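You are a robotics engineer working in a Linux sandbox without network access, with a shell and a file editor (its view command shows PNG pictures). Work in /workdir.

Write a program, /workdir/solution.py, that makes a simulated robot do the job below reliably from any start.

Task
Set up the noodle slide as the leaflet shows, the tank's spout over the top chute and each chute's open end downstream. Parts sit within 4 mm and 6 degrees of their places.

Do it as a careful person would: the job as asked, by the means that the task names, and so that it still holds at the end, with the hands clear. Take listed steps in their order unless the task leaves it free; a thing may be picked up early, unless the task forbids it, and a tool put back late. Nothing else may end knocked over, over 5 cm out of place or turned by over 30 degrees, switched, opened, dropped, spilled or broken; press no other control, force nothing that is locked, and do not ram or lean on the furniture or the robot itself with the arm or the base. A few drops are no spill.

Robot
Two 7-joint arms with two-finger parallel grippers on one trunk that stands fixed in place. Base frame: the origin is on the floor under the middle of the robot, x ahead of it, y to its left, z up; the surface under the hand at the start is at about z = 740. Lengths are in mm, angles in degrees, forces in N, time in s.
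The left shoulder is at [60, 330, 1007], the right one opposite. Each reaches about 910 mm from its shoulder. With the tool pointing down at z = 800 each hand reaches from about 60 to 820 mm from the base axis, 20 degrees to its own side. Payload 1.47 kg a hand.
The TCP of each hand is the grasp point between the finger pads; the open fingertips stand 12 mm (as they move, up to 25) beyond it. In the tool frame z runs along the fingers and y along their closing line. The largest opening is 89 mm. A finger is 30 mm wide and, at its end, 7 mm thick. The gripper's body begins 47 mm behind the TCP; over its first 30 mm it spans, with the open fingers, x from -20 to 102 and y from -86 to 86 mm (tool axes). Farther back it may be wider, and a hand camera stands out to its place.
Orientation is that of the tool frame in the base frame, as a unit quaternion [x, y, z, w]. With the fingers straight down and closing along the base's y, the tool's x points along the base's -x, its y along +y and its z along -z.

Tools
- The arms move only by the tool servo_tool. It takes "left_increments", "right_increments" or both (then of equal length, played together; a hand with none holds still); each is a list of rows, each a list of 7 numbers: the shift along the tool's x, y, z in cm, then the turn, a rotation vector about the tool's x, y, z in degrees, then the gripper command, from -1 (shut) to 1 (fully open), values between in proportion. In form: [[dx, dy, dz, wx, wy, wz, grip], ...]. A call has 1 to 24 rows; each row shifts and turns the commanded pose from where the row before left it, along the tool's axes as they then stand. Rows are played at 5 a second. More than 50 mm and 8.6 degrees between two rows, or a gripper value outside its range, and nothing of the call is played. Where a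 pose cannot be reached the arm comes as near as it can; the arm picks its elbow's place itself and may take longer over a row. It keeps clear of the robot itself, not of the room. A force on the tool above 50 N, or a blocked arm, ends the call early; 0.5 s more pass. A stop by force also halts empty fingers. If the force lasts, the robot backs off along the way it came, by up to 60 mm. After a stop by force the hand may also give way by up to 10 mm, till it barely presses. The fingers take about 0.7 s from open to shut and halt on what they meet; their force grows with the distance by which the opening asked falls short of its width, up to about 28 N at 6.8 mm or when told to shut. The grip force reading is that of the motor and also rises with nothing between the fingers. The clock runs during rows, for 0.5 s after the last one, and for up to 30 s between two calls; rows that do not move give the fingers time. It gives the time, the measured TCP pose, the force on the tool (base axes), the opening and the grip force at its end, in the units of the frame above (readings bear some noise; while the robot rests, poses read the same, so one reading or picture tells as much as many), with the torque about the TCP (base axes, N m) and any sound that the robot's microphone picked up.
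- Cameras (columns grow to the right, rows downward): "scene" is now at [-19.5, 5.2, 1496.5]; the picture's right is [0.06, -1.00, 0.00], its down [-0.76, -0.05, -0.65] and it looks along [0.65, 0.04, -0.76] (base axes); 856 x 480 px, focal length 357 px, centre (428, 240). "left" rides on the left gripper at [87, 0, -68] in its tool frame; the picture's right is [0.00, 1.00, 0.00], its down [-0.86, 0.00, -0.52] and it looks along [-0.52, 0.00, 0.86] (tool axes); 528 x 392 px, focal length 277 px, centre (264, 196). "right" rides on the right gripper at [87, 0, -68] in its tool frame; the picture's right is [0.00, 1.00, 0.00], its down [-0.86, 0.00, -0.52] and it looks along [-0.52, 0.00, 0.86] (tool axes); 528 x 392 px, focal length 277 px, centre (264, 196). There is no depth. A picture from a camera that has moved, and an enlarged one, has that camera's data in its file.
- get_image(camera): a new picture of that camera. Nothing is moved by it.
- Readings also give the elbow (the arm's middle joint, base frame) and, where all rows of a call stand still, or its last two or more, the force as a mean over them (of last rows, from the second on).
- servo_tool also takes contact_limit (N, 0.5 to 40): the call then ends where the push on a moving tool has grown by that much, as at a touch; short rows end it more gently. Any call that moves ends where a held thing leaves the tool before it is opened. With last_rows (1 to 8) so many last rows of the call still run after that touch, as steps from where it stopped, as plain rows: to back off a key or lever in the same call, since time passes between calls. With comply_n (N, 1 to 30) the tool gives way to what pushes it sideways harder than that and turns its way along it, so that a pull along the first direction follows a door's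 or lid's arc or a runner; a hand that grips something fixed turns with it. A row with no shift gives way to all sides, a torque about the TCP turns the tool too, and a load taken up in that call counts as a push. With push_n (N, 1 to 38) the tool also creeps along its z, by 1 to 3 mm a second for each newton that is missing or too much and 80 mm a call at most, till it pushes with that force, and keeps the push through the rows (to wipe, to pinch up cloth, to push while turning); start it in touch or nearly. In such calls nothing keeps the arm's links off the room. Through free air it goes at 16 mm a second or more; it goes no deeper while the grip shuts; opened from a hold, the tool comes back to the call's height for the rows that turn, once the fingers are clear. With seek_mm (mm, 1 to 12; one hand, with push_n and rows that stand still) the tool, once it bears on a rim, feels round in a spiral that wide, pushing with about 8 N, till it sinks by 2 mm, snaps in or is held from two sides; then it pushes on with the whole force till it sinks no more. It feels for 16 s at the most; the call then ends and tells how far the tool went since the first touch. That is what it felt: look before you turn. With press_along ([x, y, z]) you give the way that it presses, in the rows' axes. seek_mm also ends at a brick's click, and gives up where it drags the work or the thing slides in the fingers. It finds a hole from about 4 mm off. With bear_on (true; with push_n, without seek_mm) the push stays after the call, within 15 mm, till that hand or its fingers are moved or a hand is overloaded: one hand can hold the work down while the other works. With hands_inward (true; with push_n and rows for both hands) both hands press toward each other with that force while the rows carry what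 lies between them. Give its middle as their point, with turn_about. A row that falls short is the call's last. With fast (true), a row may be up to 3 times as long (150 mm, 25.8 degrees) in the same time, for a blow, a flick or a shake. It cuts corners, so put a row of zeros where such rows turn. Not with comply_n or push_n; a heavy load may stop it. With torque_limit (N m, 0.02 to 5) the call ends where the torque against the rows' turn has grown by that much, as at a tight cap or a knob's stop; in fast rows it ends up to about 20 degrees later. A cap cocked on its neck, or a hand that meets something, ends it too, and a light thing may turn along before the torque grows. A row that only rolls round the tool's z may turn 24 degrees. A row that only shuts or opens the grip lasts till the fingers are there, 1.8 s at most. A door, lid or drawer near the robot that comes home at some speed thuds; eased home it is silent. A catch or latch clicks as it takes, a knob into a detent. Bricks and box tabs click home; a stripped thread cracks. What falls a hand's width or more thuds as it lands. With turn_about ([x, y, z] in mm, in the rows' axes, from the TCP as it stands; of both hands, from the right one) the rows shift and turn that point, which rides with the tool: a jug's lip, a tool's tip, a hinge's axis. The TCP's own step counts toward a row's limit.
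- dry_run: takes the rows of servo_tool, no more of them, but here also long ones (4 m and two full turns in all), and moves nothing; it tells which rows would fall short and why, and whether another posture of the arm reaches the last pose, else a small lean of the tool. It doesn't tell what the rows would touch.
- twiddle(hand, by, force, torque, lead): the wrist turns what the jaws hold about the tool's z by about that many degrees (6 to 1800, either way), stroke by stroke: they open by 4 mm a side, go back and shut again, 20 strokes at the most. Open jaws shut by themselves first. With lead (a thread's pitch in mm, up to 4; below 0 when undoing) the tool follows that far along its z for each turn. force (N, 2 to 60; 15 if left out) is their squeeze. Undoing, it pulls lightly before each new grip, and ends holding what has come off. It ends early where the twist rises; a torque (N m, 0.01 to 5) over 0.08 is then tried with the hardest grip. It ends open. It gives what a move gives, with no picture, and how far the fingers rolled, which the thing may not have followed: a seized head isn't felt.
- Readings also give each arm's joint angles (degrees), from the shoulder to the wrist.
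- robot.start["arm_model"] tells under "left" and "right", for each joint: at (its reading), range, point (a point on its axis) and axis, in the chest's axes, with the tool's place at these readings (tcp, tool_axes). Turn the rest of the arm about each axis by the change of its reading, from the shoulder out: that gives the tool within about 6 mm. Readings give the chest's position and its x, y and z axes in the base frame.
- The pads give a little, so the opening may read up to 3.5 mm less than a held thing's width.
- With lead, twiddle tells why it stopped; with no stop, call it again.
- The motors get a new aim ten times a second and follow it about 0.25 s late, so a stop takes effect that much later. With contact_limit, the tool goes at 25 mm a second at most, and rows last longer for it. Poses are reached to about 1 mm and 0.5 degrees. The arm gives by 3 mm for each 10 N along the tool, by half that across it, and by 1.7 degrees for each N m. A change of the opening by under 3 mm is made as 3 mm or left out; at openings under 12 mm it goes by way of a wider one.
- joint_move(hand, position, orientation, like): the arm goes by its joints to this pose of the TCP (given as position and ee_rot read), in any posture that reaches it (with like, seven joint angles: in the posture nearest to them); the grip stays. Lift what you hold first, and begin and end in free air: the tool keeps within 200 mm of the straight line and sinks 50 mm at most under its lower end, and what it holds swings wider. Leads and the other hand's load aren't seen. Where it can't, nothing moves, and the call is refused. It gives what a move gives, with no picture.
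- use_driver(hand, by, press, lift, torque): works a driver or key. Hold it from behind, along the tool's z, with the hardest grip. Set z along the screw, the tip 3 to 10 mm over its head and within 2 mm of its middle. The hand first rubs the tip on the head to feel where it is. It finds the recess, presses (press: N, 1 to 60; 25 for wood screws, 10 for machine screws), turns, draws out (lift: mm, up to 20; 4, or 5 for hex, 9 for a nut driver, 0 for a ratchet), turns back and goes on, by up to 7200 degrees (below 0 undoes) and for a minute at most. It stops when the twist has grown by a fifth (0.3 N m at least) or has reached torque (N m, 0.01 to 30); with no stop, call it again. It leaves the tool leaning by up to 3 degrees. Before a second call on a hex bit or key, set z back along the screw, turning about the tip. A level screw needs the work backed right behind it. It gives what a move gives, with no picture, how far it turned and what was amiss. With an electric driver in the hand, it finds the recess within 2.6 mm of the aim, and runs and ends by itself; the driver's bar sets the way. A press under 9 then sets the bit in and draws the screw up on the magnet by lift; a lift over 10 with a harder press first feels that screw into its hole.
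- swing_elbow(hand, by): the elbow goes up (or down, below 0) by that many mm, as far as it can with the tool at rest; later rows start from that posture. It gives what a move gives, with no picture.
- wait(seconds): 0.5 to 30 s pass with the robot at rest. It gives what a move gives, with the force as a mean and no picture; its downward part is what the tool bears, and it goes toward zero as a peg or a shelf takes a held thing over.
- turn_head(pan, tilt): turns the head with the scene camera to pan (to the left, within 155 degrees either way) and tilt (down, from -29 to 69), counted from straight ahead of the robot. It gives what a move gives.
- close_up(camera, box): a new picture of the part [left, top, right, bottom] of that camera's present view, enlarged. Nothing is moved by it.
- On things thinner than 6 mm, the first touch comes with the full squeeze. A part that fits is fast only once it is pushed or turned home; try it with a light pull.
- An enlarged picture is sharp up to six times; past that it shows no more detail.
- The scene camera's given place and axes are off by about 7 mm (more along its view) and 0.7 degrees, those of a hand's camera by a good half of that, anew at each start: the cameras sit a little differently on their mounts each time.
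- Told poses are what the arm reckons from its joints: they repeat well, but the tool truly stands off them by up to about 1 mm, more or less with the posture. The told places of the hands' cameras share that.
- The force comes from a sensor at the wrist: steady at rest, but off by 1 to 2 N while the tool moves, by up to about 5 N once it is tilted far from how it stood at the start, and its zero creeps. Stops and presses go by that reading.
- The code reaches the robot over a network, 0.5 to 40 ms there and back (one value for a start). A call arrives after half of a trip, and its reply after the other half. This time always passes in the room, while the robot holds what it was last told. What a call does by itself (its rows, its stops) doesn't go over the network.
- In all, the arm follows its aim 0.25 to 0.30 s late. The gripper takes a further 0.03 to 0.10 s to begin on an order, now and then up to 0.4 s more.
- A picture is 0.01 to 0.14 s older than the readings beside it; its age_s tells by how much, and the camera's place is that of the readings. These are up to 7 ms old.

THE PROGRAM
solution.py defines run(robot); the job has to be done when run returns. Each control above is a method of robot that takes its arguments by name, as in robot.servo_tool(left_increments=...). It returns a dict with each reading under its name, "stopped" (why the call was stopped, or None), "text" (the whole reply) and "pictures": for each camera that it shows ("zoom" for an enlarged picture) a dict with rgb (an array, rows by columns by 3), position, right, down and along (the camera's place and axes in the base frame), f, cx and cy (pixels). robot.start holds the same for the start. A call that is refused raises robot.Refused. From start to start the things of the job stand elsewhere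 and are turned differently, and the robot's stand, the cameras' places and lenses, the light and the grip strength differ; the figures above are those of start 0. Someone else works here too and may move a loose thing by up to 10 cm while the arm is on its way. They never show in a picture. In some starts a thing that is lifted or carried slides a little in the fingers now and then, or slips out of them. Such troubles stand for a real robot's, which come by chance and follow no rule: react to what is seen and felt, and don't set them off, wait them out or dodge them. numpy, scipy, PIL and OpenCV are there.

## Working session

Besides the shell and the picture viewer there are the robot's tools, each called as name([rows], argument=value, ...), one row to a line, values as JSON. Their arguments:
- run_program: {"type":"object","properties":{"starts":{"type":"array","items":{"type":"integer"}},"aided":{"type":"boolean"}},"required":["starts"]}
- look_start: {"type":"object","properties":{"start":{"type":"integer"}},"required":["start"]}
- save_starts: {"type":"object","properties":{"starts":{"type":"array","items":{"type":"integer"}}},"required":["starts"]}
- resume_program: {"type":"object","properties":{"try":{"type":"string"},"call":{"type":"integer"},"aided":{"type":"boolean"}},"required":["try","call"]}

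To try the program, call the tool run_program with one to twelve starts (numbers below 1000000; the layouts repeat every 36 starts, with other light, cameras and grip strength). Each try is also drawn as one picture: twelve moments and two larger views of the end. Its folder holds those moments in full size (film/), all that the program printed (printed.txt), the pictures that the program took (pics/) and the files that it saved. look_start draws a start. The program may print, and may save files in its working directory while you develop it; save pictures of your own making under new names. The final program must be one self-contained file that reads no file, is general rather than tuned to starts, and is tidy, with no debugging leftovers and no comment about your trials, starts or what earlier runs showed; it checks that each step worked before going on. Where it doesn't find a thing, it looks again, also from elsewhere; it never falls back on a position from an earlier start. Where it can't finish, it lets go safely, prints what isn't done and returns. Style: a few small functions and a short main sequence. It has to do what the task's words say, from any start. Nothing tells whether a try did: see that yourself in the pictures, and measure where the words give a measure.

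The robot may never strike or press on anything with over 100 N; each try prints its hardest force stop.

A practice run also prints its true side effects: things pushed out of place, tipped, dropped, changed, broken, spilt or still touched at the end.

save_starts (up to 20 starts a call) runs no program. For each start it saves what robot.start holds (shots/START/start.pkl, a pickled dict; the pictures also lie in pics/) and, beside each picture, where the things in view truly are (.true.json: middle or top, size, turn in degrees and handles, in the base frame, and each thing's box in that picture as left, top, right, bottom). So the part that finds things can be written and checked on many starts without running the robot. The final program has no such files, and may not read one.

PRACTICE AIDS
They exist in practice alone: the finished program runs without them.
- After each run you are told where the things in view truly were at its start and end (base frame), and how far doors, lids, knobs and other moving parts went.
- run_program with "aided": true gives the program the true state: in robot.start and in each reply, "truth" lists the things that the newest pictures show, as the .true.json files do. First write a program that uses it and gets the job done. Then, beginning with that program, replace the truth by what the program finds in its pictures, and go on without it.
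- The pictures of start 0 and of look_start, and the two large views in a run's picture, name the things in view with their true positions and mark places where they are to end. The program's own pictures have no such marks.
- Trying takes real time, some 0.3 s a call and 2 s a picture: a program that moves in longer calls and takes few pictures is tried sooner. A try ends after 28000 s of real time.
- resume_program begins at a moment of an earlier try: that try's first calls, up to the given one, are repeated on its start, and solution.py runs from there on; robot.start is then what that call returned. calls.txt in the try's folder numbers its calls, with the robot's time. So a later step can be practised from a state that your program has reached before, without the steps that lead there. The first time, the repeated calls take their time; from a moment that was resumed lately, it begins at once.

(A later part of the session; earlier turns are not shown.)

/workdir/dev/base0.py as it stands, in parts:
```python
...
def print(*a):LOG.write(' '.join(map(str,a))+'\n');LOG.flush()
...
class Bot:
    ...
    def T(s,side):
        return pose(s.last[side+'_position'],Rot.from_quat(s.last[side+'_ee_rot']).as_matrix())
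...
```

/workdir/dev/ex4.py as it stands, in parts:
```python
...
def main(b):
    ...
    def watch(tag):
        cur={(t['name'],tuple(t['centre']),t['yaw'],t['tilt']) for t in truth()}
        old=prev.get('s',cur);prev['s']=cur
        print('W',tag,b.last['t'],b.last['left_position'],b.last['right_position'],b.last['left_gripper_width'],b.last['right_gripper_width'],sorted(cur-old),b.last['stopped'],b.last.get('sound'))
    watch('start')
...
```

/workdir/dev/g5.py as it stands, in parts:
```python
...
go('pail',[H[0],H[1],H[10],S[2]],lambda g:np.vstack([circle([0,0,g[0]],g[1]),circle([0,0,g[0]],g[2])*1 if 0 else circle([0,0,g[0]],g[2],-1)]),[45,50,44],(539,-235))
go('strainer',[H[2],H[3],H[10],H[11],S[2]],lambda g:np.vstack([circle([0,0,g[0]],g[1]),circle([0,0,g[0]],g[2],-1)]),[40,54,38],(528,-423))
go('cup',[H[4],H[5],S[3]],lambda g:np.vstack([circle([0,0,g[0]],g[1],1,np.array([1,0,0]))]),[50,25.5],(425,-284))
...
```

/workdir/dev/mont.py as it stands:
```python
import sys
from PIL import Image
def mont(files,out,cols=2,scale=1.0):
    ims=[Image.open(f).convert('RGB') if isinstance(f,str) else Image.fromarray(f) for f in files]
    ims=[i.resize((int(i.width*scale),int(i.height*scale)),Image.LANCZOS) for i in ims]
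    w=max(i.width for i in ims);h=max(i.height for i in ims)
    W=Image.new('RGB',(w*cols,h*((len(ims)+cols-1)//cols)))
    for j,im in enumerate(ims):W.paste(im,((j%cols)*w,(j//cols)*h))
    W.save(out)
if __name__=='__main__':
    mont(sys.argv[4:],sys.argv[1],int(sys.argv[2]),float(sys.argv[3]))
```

View /workdir/pics/a.png

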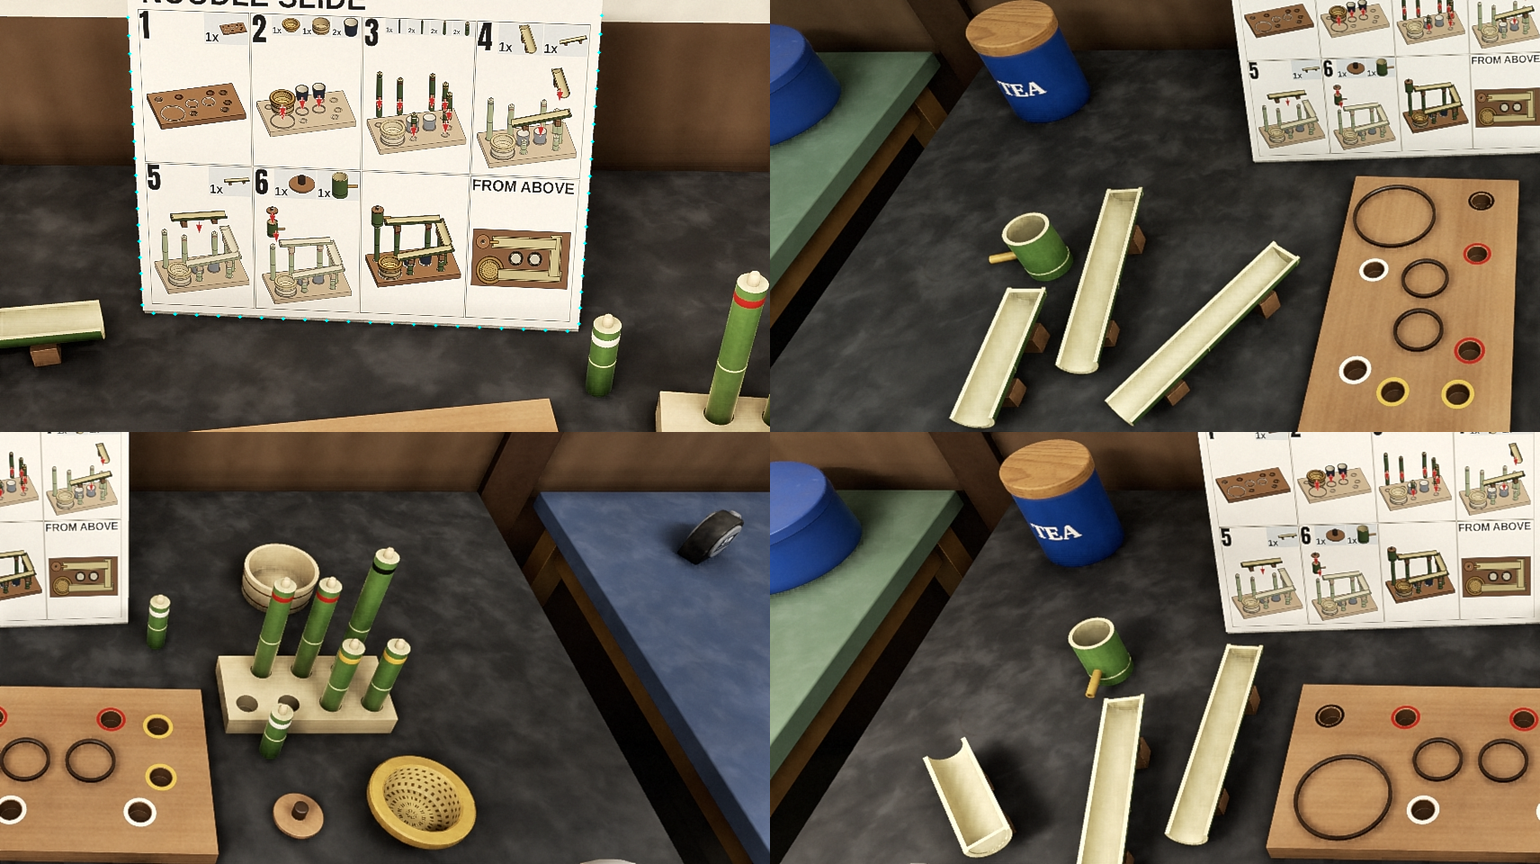

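```bash
cd /workdir/dev; cat > p1_shapes.py <<'EOF'
"""Sets up the bamboo noodle slide as its leaflet shows.

Every thing has a small model: solids, sharp edges and coloured spots. The models are found in
the pictures, kept clear of while moving, and measured in the fingers before they are set down.
Lengths are in mm and angles in degrees; a pose is a 4 x 4 matrix in the base frame.
"""
from dataclasses import dataclass, field
from itertools import product

import cv2
import numpy as np
from numpy.linalg import inv, norm
from scipy.spatial.transform import Rotation

TABLE = 740.0


# ---------------------------------------------------------------- poses

def frame(at=(0, 0, 0), yaw=0, pitch=0, roll=0):
    pose = np.eye(4)
    for axis, angle in ((2, yaw), (1, pitch), (0, roll)):
        if angle:
            pose[:3, :3] = pose[:3, :3] @ cv2.Rodrigues(np.eye(3)[axis] * np.radians(angle))[0]
    pose[:3, 3] = at
    return pose


def nudge(six):
    """The pose made of a shift and a rotation vector."""
    pose = frame(six[:3])
    pose[:3, :3] = cv2.Rodrigues(np.radians(np.asarray(six[3:], float)))[0]
    return pose


def as_six(pose):
    return np.r_[pose[:3, 3], Rotation.from_matrix(pose[:3, :3]).as_rotvec(degrees=True)]


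def apply(pose, points):
    return np.asarray(points, float) @ pose[:3, :3].T + pose[:3, 3]


def raised(pose, by):
    return frame((0, 0, by)) @ pose


def heading(vector):
    return np.degrees(np.arctan2(vector[1], vector[0]))


def wrap(angle):
    return (angle + 180) % 360 - 180


def angle_between(a, b):
    return np.degrees(np.arccos(np.clip(a @ b / norm(a) / norm(b), -1, 1)))


def tilt(pose):
    return angle_between(pose[:3, 2], np.eye(3)[2])


# ---------------------------------------------------------------- solids

@dataclass
class Solid:
    """A box with these half sizes or, if round, a tube: (outer radius, bore radius, half height)."""
    pose: np.ndarray
    half: tuple
    round: bool = False

    def skin(self):
        """Points all over the surface."""
        a, b, h = self.half
        steps = [np.linspace(-s, s, 2 + int(s / 7)) for s in (a, b, h)]
        if self.round:
            around = np.linspace(0, 2 * np.pi, 8 + int(a / 3), endpoint=False)
            rings = [(a, z) for z in steps[2]] + [(r, -h) for r in np.arange(b, a, 15)]
            return apply(self.pose, [(r * np.cos(t), r * np.sin(t), z) for r, z in rings for t in around])
        grid = np.array(list(product(*steps)))
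        return apply(self.pose, grid[(abs(grid) > np.array(self.half) - 0.01).any(1)])


def tube(radius, low, high, bore=0):
    return Solid(frame((0, 0, (low + high) / 2)), (radius, bore, (high - low) / 2), True)


def box(length, width, low, high, x=0, base=np.eye(4)):
    return Solid(base @ frame((x, 0, (low + high) / 2)), (length / 2, width / 2, (high - low) / 2))


class Room:
    """The solids of some things, for asking what is near and what is hidden."""

    def __init__(self, things):
        placed = [(thing.pose @ s.pose, s) for thing in things for s in thing.kind.solids]
        self.into = np.array([inv(pose) for pose, _ in placed], np.float32).reshape(-1, 4, 4)
        self.half = np.array([s.half for _, s in placed], np.float32).reshape(-1, 1, 3)
        self.round = np.array([s.round for _, s in placed], bool).reshape(-1, 1)

    def local(self, points):
        points = np.asarray(points, np.float32).reshape(-1, 3)
        return points @ self.into[:, :3, :3].transpose(0, 2, 1) + self.into[:, None, :3, 3]

    def distance(self, points):
        """From each point to the nearest solid or the table; below zero inside."""
        p, half = self.local(points), self.half
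        rho = np.hypot(p[..., 0], p[..., 1])
        x = np.where(self.round, rho, abs(p[..., 0])) - half[..., 0]
        y = np.where(self.round, np.where(half[..., 1] > 0, half[..., 1] - rho, -99), abs(p[..., 1]) - half[..., 1])
        z = abs(p[..., 2]) - half[..., 2]
        outside = np.sqrt(sum(np.maximum(d, 0) ** 2 for d in (x, y, z)))
        nearest = (outside + np.minimum(np.maximum(np.maximum(x, y), z), 0)).min(0, initial=999)
        return np.minimum(nearest, np.asarray(points)[..., 2].ravel() - TABLE)

    def hides(self, points, eye):
        """Which points a solid hides from the eye."""
        p = self.local(points).astype(float)
        way = self.local(eye) - p + 1e-6
        way /= norm(way, axis=2, keepdims=True)
        ends = np.sort([(s * (self.half - 0.7) - p) / way for s in (-1, 1)], axis=0)

        def through_circle(radius):
            a, b = (way[..., :2] ** 2).sum(2) + 1e-12, (way[..., :2] * p[..., :2]).sum(2)
            root = np.sqrt(np.maximum(b * b - a * ((p[..., :2] ** 2).sum(2) - radius ** 2), 0))
            return np.array([(-b - root) / a, (-b + root) / a])

        side = np.where(self.round, through_circle(self.half[..., 0] - 0.7),
                        [ends[0, ..., :2].max(2), ends[1, ..., :2].min(2)])
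        enter = np.maximum(np.maximum(side[0], ends[0, ..., 2]), 0)
        leave = np.minimum(np.minimum(side[1], ends[1, ..., 2]), norm(np.asarray(points) - eye, axis=1))
        bore = through_circle(self.half[..., 1] * self.round)
        hollow = np.maximum(np.minimum(leave, bore[1]) - np.maximum(enter, bore[0]), 0)
        return (leave - enter - hollow > 1.5).any(0)


# ---------------------------------------------------------------- what the things look like

# A colour's ranges of log(red / green), log(blue / green) and brightness.
COLOURS = {
    "green": ((-1.3, -0.17), (-2.0, -0.4), (12, 190)),
    "pale": ((-0.08, 0.22), (-0.6, -0.04), (95, 255)),
    "white": ((-0.1, 0.12), (-0.25, 0.08), (90, 255)),
    "wood": ((0.17, 0.55), (-0.65, -0.15), (55, 230)),
    "yellow": ((0.08, 0.45), (-1.8, -0.6), (55, 230)),
    "red": ((0.8, 3.0), (-1.0, 0.5), (25, 200)),
    "blue": ((-1.5, -0.15), (0.25, 1.5), (10, 170)),
    "dark": ((-0.2, 1.0), (-0.8, 0.3), (0, 50)),
}
# Mixes of red, green and blue that are higher on the inner side of an edge.
BRIGHT, CREAM = np.array([0.33, 0.33, 0.33]), np.array([0.2, 0.1, 0.7])
GREEN, RED, YELLOW = np.array([-0.8, 1.4, -0.6]), np.array([1.0, -1.0, 0]), np.array([0.3, 0.7, -1.0])


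def circle(radius, z, mix, inward=(-1, 0), at=(0, 0), n=24):
    """Edge rows (point, tangent, way to the inner side, mix); inward is (radial, axial)."""
    angle = (np.arange(n) + 0.5) * 2 * np.pi / n
    out, up = np.c_[np.cos(angle), np.sin(angle), np.zeros(n)], np.eye(3)[2]
    return np.c_[(*at, z) + radius * out, np.cross(up, out), inward[0] * out + inward[1] * up, np.tile(mix, (n, 1))]


def line(start, end, inward, mix, n=12):
    along = np.subtract(end, start, dtype=float)
    points = start + along * (np.arange(n)[:, None] + 0.5) / n
    return np.c_[points, np.tile([*along / norm(along), *inward, *mix], (n, 1))]


def rectangle(length, width, z, mix, n=12):
    a, b = length / 2, width / 2
    return [edge for s in (-1, 1) for edge in (line((-a, s * b, z), (a, s * b, z), (0, -s, 0), mix, n),
                                               line((s * a, -b, z), (s * a, b, z), (-s, 0, 0), mix, n))]


def spots(colour, points, normals=(0, 0, 1)):
    """Spot rows (point, normal, colour's number)."""
    points = np.array(points, float)
    return np.c_[points, np.broadcast_to(normals, points.shape), np.full(len(points), list(COLOURS).index(colour))]


def ring(colour, radius, z, at=(0, 0), n=8):
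    return spots(colour, circle(radius, z, BRIGHT, at=at, n=n)[:, :3])


def belt(colour, radius, heights, n=10):
    rows = np.vstack([circle(radius, z, BRIGHT, n=n) for z in heights])
    return spots(colour, rows[:, :3], -rows[:, 6:9])


def moved(rows, pose, vectors):
    """Rows whose point and following vectors are carried by a pose."""
    rows = np.vstack(rows)
    rows[:, :3] = apply(pose, rows[:, :3])
    for i in range(3, 3 + 3 * vectors, 3):
        rows[:, i:i + 3] = rows[:, i:i + 3] @ pose[:3, :3].T
    return rows


@dataclass(eq=False)
class Kind:
    """A thing's model; its origin is the middle of its foot."""
    name: str
    solids: list
    spots: list
    edges: list  # seen from above
    side_edges: list = field(default_factory=list)
    flank: tuple = None  # a round wall: lower radius, upper radius, height, mix
    period: float = 0  # the turn after which it looks the same; 0 if round

    def __post_init__(self):
        self.spots, self.edges = np.vstack(self.spots), np.vstack(self.edges)
        self.skin = np.vstack([solid.skin() for solid in self.solids])
        self.height = self.skin[:, 2].max()
        self.radius = norm(self.skin[:, :2], axis=1).max()

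    def outline(self, eye):
        """All edges, with the round wall's two sides as this eye sees them."""
        edges = [self.edges, *self.side_edges]
        if self.flank and np.hypot(*eye[:2]) > self.flank[1] + 10:
            low, high, height, mix = self.flank
            for sign in (-1, 1):
                out = frame(yaw=heading(eye) + sign * np.degrees(np.arccos(high / np.hypot(*eye[:2]))))[:3, 0]
                edges.append(line(low * out, high * out + (0, 0, height), -out, mix, 8 + int(height / 12)))
        return np.vstack(edges)


def post_kind(name, length, band):
    marks = [ring("pale", 8, length), belt(band, 12, [length - 12.5], 24),
             belt("green", 12, np.r_[length - 5, length - 21, np.linspace(30, length - 32, 4)])]
    sides = [circle(12, z, GREEN, (0, way)) for z, way in ((0, 1), (length - 16, -1), (length - 9, 1))]
    return Kind(name, [tube(12, 0, length), tube(5, length, length + 8.5)], marks,
                [circle(12, length, CREAM)], sides, (12, 12, length, GREEN))


def chute_kind(name, length, foot):
    """The open end is toward +x; the trough's rim falls by four degrees that way."""
    rim, end = frame((0, 0, 44.6), pitch=4), length / 2
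    edges = [line((-end + 2, -16, 0), (-end + 2, 16, 0), (1, 0, 0), BRIGHT, 8),
             line((-end + 6.2, -15, 0), (-end + 6.2, 15, 0), (-1, 0, 0), BRIGHT, 8),
             line((end, -12, 0), (end, 12, 0), (-1, 0, 0), CREAM, 6)]
    edges[2][:, 2] = -np.sqrt(18 ** 2 - edges[2][:, 1] ** 2)
    for s in (-1, 1):
        edges += [line((-end, s * 22, 0), (end, s * 22, 0), (0, -s, 0), CREAM, 20),
                  line((end, s * 19, 0), (end, s * 21, 0), (-1, 0, 0), CREAM, 2),
                  line((-end, s * 19, 0), (-end, s * 21, 0), (1, 0, 0), CREAM, 2)]
    inner = [line((-end + 10, s * 18, 0), (end, s * 18, 0), (0, s, 0), BRIGHT, 12) for s in (-1, 1)]
    marks = [spots("pale", list(product(np.linspace(-end + 4, end - 22, 7), (-19.5, 19.5), [0])))]
    solids = [box(length, 44, -12, 0, base=rim), box(length, 30, -21, -12, base=rim)]
    return Kind(name, solids + [box(24, 36, 0, 25, x) for x in (-foot, foot)], [moved(marks, rim, 1)],
                [moved(edges, rim, 3)], [moved(inner, rim, 3)], period=360)


def tank_kind():
    """The spout is toward +x."""
    spout = frame((24, 0, 28), pitch=96)
    sides = [circle(26, 0, GREEN, (0, 1)), circle(22, 70, CREAM, (1, 0)),
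             *[line((34, s * 4.5, 27), (60, s * 4.5, 24.2), (0, -s, 0), YELLOW) for s in (-1, 1)]]
    return Kind("tank", [tube(26, 0, 70), Solid(spout @ frame((0, 0, 18)), (4.5, 0, 18), True)],
                [ring("pale", 24, 70), belt("green", 26, (8, 35, 60))], [circle(26, 70, CREAM)], sides,
                (26, 26, 70, GREEN), 360)


HOLES = [("black", -150, 62), ("red", -60, 62), ("red", 80, 62), ("yellow", 135, 53), ("yellow", 135, -17),
         ("white", 110, -62), ("white", -30, -62)]
BOARD_TOP = 24.0


def board_kind():
    mixes = {"black": -BRIGHT, "red": RED, "yellow": YELLOW, "white": CREAM}
    marks = [spots("wood", list(product(np.linspace(-178, 178, 5), (-102, 98), [BOARD_TOP])))]
    marks += [ring(c.replace("black", "dark"), 15, BOARD_TOP, at, 4) for c, *at in HOLES]
    edges = rectangle(380, 220, BOARD_TOP, BRIGHT, 20) + [circle(17.5, BOARD_TOP, mixes[c], at=at) for c, *at in HOLES]
    bores = [circle(12.6, BOARD_TOP, BRIGHT, (1, 0), at) for c, *at in HOLES if c in ("yellow", "white")]
    return Kind("board", [box(380, 220, 0, BOARD_TOP)], marks, edges, bores, period=360)


def leaflet_kind():
    sheet = frame((132, 0, 228), pitch=-60) @ frame((-111, 0, 0))
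    margin = [(x, y, 0) for x, y in product(np.linspace(-144, 144, 5), np.linspace(-205, 205, 6))
              if abs(x) > 140 or abs(y) > 200]
    return Kind("leaflet", [box(310, 426, -60, 2, base=sheet), box(170, 426, 0, 30, 80)],
                [moved([spots("white", margin)], sheet, 1)],
                [moved(rectangle(304, 422, 0, np.array([0, 0, 1.0])), sheet, 3)], period=360)


BOARD, LEAFLET, TANK = board_kind(), leaflet_kind(), tank_kind()
RACK = Kind("rack", [box(200, 100, 0, 28)], [spots("pale", list(product(np.linspace(-94, 94, 5), (-45, 0, 45), [28])))],
            rectangle(200, 100, 28, CREAM), period=180)
TIN = Kind("tin", [tube(66, 0, 145)], [ring("wood", 45, 140), belt("blue", 60, (20, 100))], [circle(62, 140, RED)])
PAIL = Kind("pail", [tube(50, 0, 45, 44.7), tube(45, 0, 5)], [ring("pale", 47.4, 45, n=16)],
            [circle(50, 45, CREAM, n=36), circle(44.7, 45, CREAM, (1, 0), n=36)])
STRAINER = Kind("strainer", [tube(55, 24, 40, 38), tube(42, 0, 24)], [ring("yellow", 47, 40, n=16)],
                [circle(54.3, 39, YELLOW, n=36), circle(39.7, 39.5, BRIGHT, (1, 0), n=24)])
CUP = Kind("cup", [tube(27.5, 25, 50, 25), tube(24.5, 0, 25)], [ring("white", 18, 50), belt("blue", 26, (22, 38))],
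           [circle(25.2, 50, np.array([1.0, 0, 0]), n=36)])
LID = Kind("lid", [tube(27, 6, 11.6), tube(21, 0, 6), tube(8, 11.6, 28)],
           [ring("wood", 22, 11.6, n=12), ring("dark", 3, 24, n=4)], [circle(27, 11.6, BRIGHT, n=36)])
POSTS = {"white": post_kind("short post", 79, "white"), "yellow": post_kind("medium post", 123, "yellow"),
         "red": post_kind("long post", 167, "red"), "black": post_kind("longest post", 209, "dark")}
LONG_CHUTE, SHORT_CHUTE = chute_kind("long chute", 250, 70), chute_kind("short chute", 160, 35)
SPOUT = spots("yellow", [(x, 0, 33.5 - 0.1 * x) for x in range(32, 60, 4)])


@dataclass(eq=False)
class Thing:
    kind: Kind
    pose: np.ndarray

    @property
    def middle(self):
        return apply(self.pose, (0, 0, self.kind.height / 2))
EOF
cat > p2_vision.py <<'EOF'


# ---------------------------------------------------------------- pictures

class View:
    """One picture, its camera's pose and the spheres of the robot that may stand in its way."""

    def __init__(self, picture, camera, balls=np.zeros((0, 4))):
        self.camera, self.balls = camera, balls
        self.focal, self.centre = picture["f"], np.array([picture["cx"], picture["cy"]]) - 0.5
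        self.told = frame(picture["position"])
        self.told[:3, :3] = Rotation.from_matrix(np.c_[picture["right"], picture["down"], picture["along"]]).as_matrix()
        self.rgb = cv2.GaussianBlur(picture["rgb"].astype(np.float32) * camera.gains, (0, 0), 0.8)
        self.size = np.array(self.rgb.shape[1::-1])
        self.likeness = colour_likeness(self.rgb)

    @property
    def pose(self):
        return self.told @ self.camera.error

    def project(self, points, pose=None):
        pose = self.pose if pose is None else pose
        local = (points - pose[:3, 3].astype(points.dtype)) @ pose[:3, :3].astype(points.dtype)
        return local[..., :2] * (self.focal / np.maximum(local[..., 2:], 1)) + self.centre.astype(points.dtype)

    def pixels(self, points):
        """The row and column of each point, and whether it lies in the picture."""
        uv = self.project(points)
        inside = (uv[..., 0] > 3) & (uv[..., 1] > 3) & (uv[..., 0] < self.size[0] - 4) & (uv[..., 1] < self.size[1] - 4)
        uv = ((uv + 0.5) * inside[..., None]).astype(np.int32)
        return uv[..., 1], uv[..., 0], inside

    def shows(self, points, room):
        eye = self.pose[:3, 3]
        way = (eye - points) / norm(eye - points, axis=1, keepdims=True)
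        balls = self.balls[norm(self.balls[:, :3] - eye, axis=1) > self.balls[:, 3] + 15]
        to_ball = balls[:, None, :3] - points
        along = (to_ball * way).sum(2)
        behind_robot = ((along > 0) & ((to_ball ** 2).sum(2) - along ** 2 < balls[:, 3:] ** 2)).any(0)
        return self.pixels(points)[2] & ~behind_robot & ~room.hides(points, eye)


@dataclass(eq=False)
class Camera:
    name: str
    gains: np.ndarray = field(default_factory=lambda: np.ones(3, np.float32))
    error: np.ndarray = field(default_factory=lambda: np.eye(4))

    def balance(self, picture):
        """Sets the colour gains so that the table is grey."""
        view = View(picture, self)
        table = np.array(list(product(range(350, 900, 10), range(-600, 700, 10), [TABLE])))
        rows, columns, inside = view.pixels(table)
        colours = view.rgb[rows[inside], columns[inside]] + 1
        grey = colours[(colours.max(1) < 1.5 * colours.min(1)) & (colours.mean(1) > 25) & (colours.mean(1) < 140)]
        if len(grey) > 100:
            self.gains = self.gains / np.median(grey / grey.mean(1, keepdims=True), axis=0)


def colour_likeness(rgb):
    """For each of the COLOURS, how well each pixel fits it, from 0 to 1."""
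    logs = np.log(rgb + 4)
    features = logs[..., 0] - logs[..., 1], logs[..., 2] - logs[..., 1], np.log(rgb.mean(2) + 4)
    maps = []
    for red, blue, light in COLOURS.values():
        ranges = red, blue, np.log(np.add(light, 4)).tolist()
        miss = sum(np.maximum(np.maximum(low - f, f - high), 0) / slack
                   for f, (low, high), slack in zip(features, ranges, (0.12, 0.2, 0.5)))
        maps.append(np.maximum(1 - miss, 0))
    return np.array(maps)


# ---------------------------------------------------------------- finding things

def carry_all(poses, points, vectors=False):
    out = np.asarray(points, np.float32) @ poses[:, :3, :3].transpose(0, 2, 1)
    return out if vectors else out + poses[:, None, :3, 3]


def colour_score(views, marks, poses):
    """For each pose, the share of the spots facing a camera that have their colour."""
    points, normals = carry_all(poses, marks[:, :3]), carry_all(poses, marks[:, 3:6], True)
    total = count = 0
    for view in views:
        rows, columns, inside = view.pixels(points)
        to_eye = view.pose[:3, 3].astype(np.float32) - points
        seen = inside & ((normals * to_eye).sum(2) > 0.2 * norm(to_eye, axis=2))
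        total = total + (view.likeness[marks[:, 6].astype(int), rows, columns] * seen).sum(1)
        count = count + seen.sum(1)
    return total / np.maximum(count, len(marks) / 4)


def edge_score(views, edges, poses, gap=2.5):
    """For each pose, how much the two sides of the edges differ as they should."""
    inner, outer = (carry_all(poses, edges[:, :3] + s * gap * edges[:, 6:9]) for s in (1, -1))
    total = count = 0
    for view in views:
        (r0, c0, seen), (r1, c1, also) = view.pixels(inner), view.pixels(outer)
        step = ((view.rgb[r0, c0] - view.rgb[r1, c1]) * edges[:, 9:]).sum(2)
        total = total + (np.clip(step / 30, -0.5, 1) * (seen & also)).sum(1)
        count = count + (seen & also).sum(1)
    return total / np.maximum(count, len(edges) * 0.6)


def best_of(poses, score, keep):
    scores = np.concatenate([score(poses[i:i + 4000]) for i in range(0, len(poses), 4000)])
    order = np.argsort(-scores)[:keep]
    return poses[order], scores[order]


def spread(poses, shifts):
    """Each pose at each of the level shifts."""
    out = np.repeat(np.asarray(poses, np.float32), len(shifts), axis=0)
    out[:, :2, 3] += np.tile(shifts, (len(poses), 1))
    return out


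def grid(half_x, half_y, step):
    return np.array(list(product(*(np.arange(-(h // step), h // step + 1) * step for h in (half_x, half_y)))), float)


def guesses(views, kind, turns, shifts, count):
    """The poses, made of the given turns and shifts, that fit the pictures best; no two alike."""
    few = kind.spots[::max(1, len(kind.spots) // 10)]
    poses, _ = best_of(spread(turns, shifts), lambda p: colour_score(views, few, p), 12000)
    poses, _ = best_of(poses, lambda p: colour_score(views, kind.spots, p) + edge_score(views, kind.edges, p), 1500)
    probes = carry_all(poses, [(0, 0, 0), (0, 0, kind.height), (40 * bool(kind.period), 0, 0)])
    chosen = []
    while len(poses) and len(chosen) < count:
        chosen.append(poses[0].astype(float))
        other = norm(probes - probes[0], axis=2).max(1) > 15
        poses, probes = poses[other], probes[other]
    return chosen


@dataclass
class Match:
    """The edges of a model that one picture shows, and where it shows them."""
    view: View
    edges: np.ndarray
    found: np.ndarray = None
    at: np.ndarray = None
    normals: np.ndarray = None
    scale: np.ndarray = None

    def search(self, pose, camera_pose, reach):
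        """Looks across each edge, as far as reach (mm), for the steepest step of its colour mix."""
        view, points = self.view, apply(pose, self.edges[:, :3])
        uv = view.project(points, camera_pose)
        along, inward = (view.project(points + self.edges[:, i:i + 3] @ pose[:3, :3].T, camera_pose) - uv for i in (3, 6))
        normals = along[:, ::-1] * (-1, 1) / (norm(along, axis=1, keepdims=True) + 1e-9)
        self.normals = normals * np.sign((normals * inward).sum(1, keepdims=True))
        self.scale = view.focal / norm(points - camera_pose[:3, 3], axis=1)
        span = max(reach * np.median(self.scale), 2)
        offsets = np.arange(-span - 1.5, span + 1.6, 0.5)
        track = (uv[:, None] + offsets[:, None] * self.normals[:, None]).astype(np.float32)
        colours = cv2.remap(view.rgb, track[..., 0], track[..., 1], cv2.INTER_LINEAR, borderMode=cv2.BORDER_REPLICATE)
        profile = (colours * self.edges[:, None, 9:]).sum(2)
        slope = profile[:, 4:] - profile[:, :-4]
        before, here, after = slope[:, :-2], slope[:, 1:-1], slope[:, 2:]
        peaks = np.sqrt(np.maximum(here, 0)) * (here >= before) * (here > after) * np.exp(-(offsets[3:-3] / span) ** 2)
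        k = np.arange(len(uv)), peaks.argmax(1)
        fine = 0.25 * (before[k] - after[k]) / np.minimum(before[k] - 2 * here[k] + after[k], -1e-6)
        self.found = (peaks[k] > 0) & (here[k] > 6)
        self.at = uv + (offsets[3:-3][k[1]] + np.clip(fine, -0.5, 0.5))[:, None] * self.normals

    def misses(self, pose, camera_pose):
        """In pixels."""
        return ((self.view.project(apply(pose, self.edges[:, :3]), camera_pose) - self.at) * self.normals).sum(1)


def matches_for(views, thing, others):
    room, matches = Room([thing, *others]), []
    for view in views:
        edges = thing.kind.outline(apply(inv(thing.pose), view.pose[:3, 3]))
        edges = edges[view.shows(apply(thing.pose, edges[:, :3]), room)]
        if len(edges) >= 6:
            matches.append(Match(view, edges))
    return matches


def solve(matches, place, freedom, reaches):
    """Fits numbers x, each free by about its freedom; place(x, view) gives the thing's and the camera's pose.

    Returns x and the share of the edges that lie where they then should."""
    freedom = np.r_[freedom, 0.4]
    x, free = np.zeros(len(freedom)), np.flatnonzero(freedom)

    def misses(y):
        glare = [y[-1] * np.sign(m.edges[:, 9:].sum(1).round(1)) for m in matches]
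        return np.concatenate([m.misses(*place(y, m.view)) - g for m, g in zip(matches, glare)])

    for reach in reaches:
        for match in matches:
            match.search(*place(x, match.view), reach)
        found, scale = (np.concatenate([getattr(m, name) for m in matches]) for name in ("found", "scale"))
        miss = misses(x)
        slopes = np.array([(misses(x + 0.01 * np.eye(len(x))[i]) - miss) / 0.01 for i in free]).T
        noise, step = np.hypot(0.6, 0.2 * scale), np.zeros(len(free))
        for _ in range(4):
            weight = found / noise ** 2 / (1 + ((miss + slopes @ step) / np.maximum(reach * scale / 3, noise)) ** 2) ** 2
            step = -np.linalg.solve(slopes.T @ (slopes * weight[:, None]) + np.diag(freedom[free] ** -2.0),
                                    slopes.T @ (weight * miss) + x[free] / freedom[free] ** 2)
        x[free] += step
    return x[:-1], np.mean(found & (abs(misses(x)) < 0.6 + 0.6 * scale))


def refit(views, thing, others, freedom, reaches=(5, 3, 2, 1.2), axes=None):
    """The thing's pose fitted to its edges, and how well the pictures bear it out (0 to 1).

    It may shift along and turn about the given axes: by default the base's, through its middle."""
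    axes = frame(thing.middle) if axes is None else axes
    matches, local = matches_for(views, thing, others), inv(axes) @ thing.pose
    if not matches:
        return thing.pose, 0.0
    x, support = solve(matches, lambda x, view: (axes @ nudge(x[:6]) @ local, view.pose), freedom, reaches)
    fitted = Thing(thing.kind, axes @ nudge(x) @ local)
    return fitted.pose, support * colour_support(views, fitted, others)


def colour_support(views, thing, others, marks=None):
    """The mean over the thing's colours of how well the spots in sight have them."""
    marks = thing.kind.spots if marks is None else marks
    points, room, seen = apply(thing.pose, marks[:, :3]), Room([thing, *others]), {}
    for view in views:
        rows, columns, _ = view.pixels(points)
        to_eye = view.pose[:3, 3] - points
        facing = (marks[:, 3:6] @ thing.pose[:3, :3].T * to_eye).sum(1) > 0.25 * norm(to_eye, axis=1)
        for i in np.flatnonzero(view.shows(points, room) & facing):
            seen.setdefault(marks[i, 6], []).append(view.likeness[int(marks[i, 6]), rows[i], columns[i]])
    return np.mean([np.mean(values) for values in seen.values()]) if seen else 0.0
EOF
cat > tl.py <<'EOF'
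"test helpers"
import pickle,json,glob,time,sys
import numpy as np,cv2
np.set_printoptions(precision=2,suppress=True,linewidth=170)
from mont import mont
for f in sorted(glob.glob('/workdir/dev/p[0-9]_*.py')):exec(compile(open(f).read(),f,'exec'),globals())
NAMES={'noodle slide board':BOARD,'short bamboo post':POSTS['white'],'medium bamboo post':POSTS['yellow'],'long bamboo post':POSTS['red'],'longest bamboo post':POSTS['black'],'long bamboo chute':LONG_CHUTE,'short bamboo chute':SHORT_CHUTE,'catch pail':PAIL,'woven strainer':STRAINER,'dipping cup':CUP,'bamboo water tank':TANK,'tank lid':LID}
def true_things(tr):
    out=[]
    for t in tr:
        if t['name'] not in NAMES:continue
        k=NAMES[t['name']];T=frame([*t['centre'][:2],t['foot_top_z'][0]],t['yaw'])
        if k is TANK:T=T@frame((-17.5,0,0))
        out.append(Thing(k,T))
    return out
def start_truth(st):
    th={}
    for c in ['scene','left','right']:
        for t in json.load(open(f'/workdir/shots/{st}/pics/000_{c}.true.json'))['things']:th[(t['name'],tuple(t['centre']))]=t
    return true_things(th.values())
def load(run,st):
    L=pickle.load(open(f'/workdir/runs/{run}/log.pkl','rb'));S=pickle.load(open(f'/workdir/shots/{st}/start.pkl','rb'))
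    cams={n:Camera(n) for n in('scene','left','right')}
    for n,c in cams.items():c.balance(S['pictures'][n])
    V=[];last=S
    for n,k,r in L:
        if 'left_position' in r:last=r
        if n in('get_image','close_up'):
            v=View(list(r['pictures'].values())[0],cams[k['camera']]);v.reply=last;V.append(v)
    return V,cams
def draw(v,things,others=(),k=1):
    im=cv2.resize(v.rgb.clip(0,255).astype(np.uint8),None,fx=k,fy=k,interpolation=cv2.INTER_CUBIC)
    for t in things:
        for m in matches_for([v],t,[o for o in list(things)+list(others) if o is not t]):
            for p in v.project(apply(t.pose,m.edges[:,:3])):cv2.circle(im,tuple((((p+.5)*k-.5)*16).astype(int).tolist()),18,(255,0,255),-1,cv2.LINE_AA,4)
    return im
AREA=grid(360,720,4)+(620,60)
EOF
cat > t1.py <<'EOF'
from tl import *
import collections
stats=collections.defaultdict(list)
for st in (3,4,7,8,10,16):
    V,cams=load(f'007_start{st}',st);T=start_truth(st);print(st,[c.gains for c in cams.values()])
    tiles=V[1:4];B=[t for t in T if t.kind is BOARD][0]
    t0=time.time();G=guesses(V[:1],BOARD,[frame((560,100,TABLE),y) for y in range(0,360,4)],grid(220,260,8),3)
    R=[refit(tiles,Thing(BOARD,g),[],(20,20,10,1,1,5),(10,6,3,2,1.2)) for g in G];print(time.time()-t0,[(as_six(inv(B.pose)@p),round(q,2)) for p,q in R[:2]])
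    p=max(R,key=lambda r:r[1])[0];c=cams['scene'];c.error=inv(V[0].told)@B.pose@inv(p)@V[0].told
    for t in T:
        oth=[o for o in T if o is not t]
        t.pose,q=refit(tiles,t,oth,(5,5,0,0,0,3),(10,6,3,2,1.2));print('%s %.2f %.2f'%(t.kind.name,q,colour_support(tiles,t,oth)),end='; ')
        for v in tiles:
            m=t.kind.spots;P=apply(t.pose,m[:,:3]);r,cc,_=v.pixels(P);e=v.pose[:3,3]-P
            ok=v.shows(P,Room(T))&((m[:,3:6]@t.pose[:3,:3].T*e).sum(1)>.25*norm(e,axis=1))
            for i in np.flatnonzero(ok):
                x=v.rgb[r[i],cc[i]]+4;stats[(list(COLOURS)[int(m[i,6])],t.kind.name.split()[-1])].append([np.log(x[0]/x[1]),np.log(x[2]/x[1]),x.mean()-4])
    print()
for k in sorted(stats):print(k,len(stats[k]),*np.percentile(stats[k],[10,50,90],axis=0).T)
EOF
python3 t1.py
```

```text
3 [array([0.92, 0.99, 1.1 ], dtype=float32), array([0.94, 0.99, 1.08], dtype=float32), array([0.93, 1.  , 1.07], dtype=float32)]
0.8967053890228271 [(array([-12.79,   2.32,  -0.08,   0.09,   0.37,   0.52]), np.float64(0.89)), (array([  36.93,   88.53,   -2.7 ,    1.33,    3.49, -172.77]), np.float64(0.07))]
board 0.89 0.89; short post 0.73 0.97; short post 0.75 0.96; medium post 0.66 0.94; medium post 0.66 0.96; long post 0.68 0.96; long post 0.69 0.96; longest post 0.85 1.00; long chute 0.90 0.96; short chute 0.91 0.91; long chute 0.84 0.91; pail 1.00 1.00; strainer 0.52 0.80; cup 0.93 1.00; cup 0.68 0.83; tank 0.97 1.00; 
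4 [array([0.94, 0.98, 1.09], dtype=float32), array([0.93, 0.97, 1.11], dtype=float32), array([0.91, 0.99, 1.12], dtype=float32)]
0.8103983402252197 [(array([ 7.69,  9.66, -7.28,  0.66, -0.48,  0.35]), np.float64(0.99)), (array([ 7.7 ,  9.65, -7.26,  0.66, -0.48,  0.35]), np.float64(0.99))]
board 0.99 0.99; short post 0.65 0.92; short post 0.64 0.97; medium post 0.62 0.91; medium post 0.63 0.94; long post 0.64 0.93; long post 0.60 0.91; longest post 0.69 0.85; long chute 0.91 0.98; short chute 0.91 0.98; long chute 0.96 1.00; pail 1.00 1.00; strainer 0.65 0.97; cup 0.78 1.00; cup 0.81 0.94; tank 0.96 1.00; 
7 [array([0.94, 0.99, 1.08], dtype=float32), array([0.94, 0.99, 1.09], dtype=float32), array([0.96, 0.99, 1.06], dtype=float32)]
0.7964551448822021 [(array([11.46, -0.06,  3.94,  0.07, -0.43,  0.47]), np.float64(0.96)), (array([ 4.31, 27.78, 24.54,  3.47,  3.68,  3.18]), np.float64(0.14))]
board 0.96 0.96; short post 0.71 1.00; short post 0.00 0.00; medium post 0.66 0.94; medium post 0.69 0.95; long post 0.71 0.95; long post 0.70 0.96; longest post 0.78 0.97; long chute 0.93 1.00; short chute 0.99 1.00; long chute 1.00 1.00; pail 1.00 1.00; strainer 0.62 0.98; cup 0.00 0.00; cup 0.00 0.00; tank 0.98 1.00; 
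8 [array([0.93, 0.99, 1.09], dtype=float32), array([0.99, 0.99, 1.02], dtype=float32), array([0.97, 0.99, 1.05], dtype=float32)]
0.9502129554748535 [(array([-15.68,   0.32,  -0.58,  -0.19,   0.36,   0.09]), np.float64(0.99)), (array([-15.68,   0.39,  -0.65,  -0.18,   0.37,   0.09]), np.float64(0.96))]
board 0.99 0.99; short post 0.67 0.98; short post 0.72 0.98; medium post 0.55 0.94; medium post 0.58 0.98; long post 0.65 0.95; long post 0.66 0.96; longest post 0.82 0.92; long chute 0.94 1.00; short chute 0.96 0.97; long chute 0.98 0.98; pail 0.98 1.00; strainer 0.52 0.97; cup 0.00 0.00; cup 0.00 0.00; tank 0.91 1.00; 
10 [array([0.95, 0.99, 1.07], dtype=float32), array([0.92, 0.99, 1.1 ], dtype=float32), array([0.94, 1.  , 1.08], dtype=float32)]
0.9688329696655273 [(array([ 11.15,   9.37, -17.23,  -0.37,  -0.54,  -0.31]), np.float64(0.89)), (array([ 29.71,  26.81,  -2.64,   1.16,   0.15, -12.99]), np.float64(0.08))]
board 0.88 0.88; short post 0.68 0.96; short post 0.59 0.99; medium post 0.62 0.97; medium post 0.66 0.97; long post 0.63 0.96; long post 0.70 0.95; longest post 0.81 0.95; long chute 1.00 1.00; short chute 0.79 0.79; long chute 0.91 0.91; pail 1.00 1.00; strainer 0.46 0.73; cup 0.98 1.00; cup 1.00 1.00; tank 0.87 0.92; 
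16 [array([0.94, 1.01, 1.05], dtype=float32), array([0.95, 1.01, 1.05], dtype=float32), array([0.94, 1.01, 1.05], dtype=float32)]
0.9598188400268555 [(array([ 0.56,  5.05, -1.19,  0.6 , -0.49,  0.  ]), np.float64(0.87)), (array([ 3.72, 10.98, 10.78, -4.98, -2.53,  2.82]), np.float64(0.08))]
board 0.87 0.87; short post 0.73 0.99; short post 0.66 0.91; medium post 0.63 0.94; medium post 0.64 0.94; long post 0.63 0.93; long post 0.69 0.96; longest post 0.74 0.97; long chute 0.91 1.00; short chute 0.88 0.93; long chute 0.93 0.99; pail 1.00 1.00; strainer 0.68 0.97; cup 0.76 0.92; cup 0.75 0.88; tank 0.94 0.97; 
('blue', 'cup') 22 [-0.5  -0.37 -0.09] [0.19 0.58 0.66] [16.05 26.26 34.92]
('dark', 'board') 56 [0.32 0.4  0.46] [-0.48 -0.4  -0.17] [16.86 28.67 45.3 ]
('dark', 'post') 114 [-0.21 -0.03  0.09] [-0.84 -0.46 -0.29] [ 6.44 10.9  17.6 ]
('green', 'post') 1785 [-0.36 -0.28 -0.11] [-0.82 -0.7  -0.47] [ 48.57  73.7  100.6 ]
('green', 'tank') 78 [-0.42 -0.37 -0.33] [-0.9  -0.75 -0.66] [40.52 68.39 96.82]
('pale', 'chute') 359 [-0.07 -0.04 -0.02] [-0.08 -0.05 -0.02] [222.82 232.51 244.67]
('pale', 'pail') 177 [-0.01  0.    0.02] [-0.11 -0.08 -0.06] [202.67 215.79 230.46]
('pale', 'post') 556 [-0.03 -0.01  0.  ] [-0.15 -0.09 -0.06] [189.4  213.67 229.74]
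('pale', 'tank') 51 [-0.06 -0.04 -0.01] [-0.09 -0.07 -0.01] [214.14 226.   244.06]
('red', 'board') 116 [0.92 1.09 1.21] [-0.31 -0.26 -0.2 ] [84.16 91.5  99.52]
('red', 'post') 222 [1.05 1.39 1.52] [-0.54 -0.34 -0.21] [52.93 73.29 85.54]
('white', 'board') 107 [-0.07 -0.04 -0.02] [0.01 0.03 0.06] [235.36 242.84 251.19]
('white', 'cup') 105 [-0.03 -0.    0.02] [-0.1  -0.05  0.01] [108.86 165.57 208.93]
('white', 'post') 186 [-0.06 -0.04 -0.02] [-0.05 -0.01  0.02] [180.64 219.27 238.44]
('wood', 'board') 129 [0.13 0.19 0.22] [-0.32 -0.3  -0.26] [134.98 148.89 170.38]
('yellow', 'board') 115 [0.06 0.08 0.1 ] [-0.62 -0.57 -0.52] [174.31 180.46 192.52]
('yellow', 'post') 218 [0.08 0.12 0.2 ] [-0.87 -0.78 -0.67] [ 99.55 145.28 169.16]
('yellow', 'strainer') 176 [0.09 0.11 0.15] [-0.64 -0.6  -0.55] [142.43 154.6  170.38]
```

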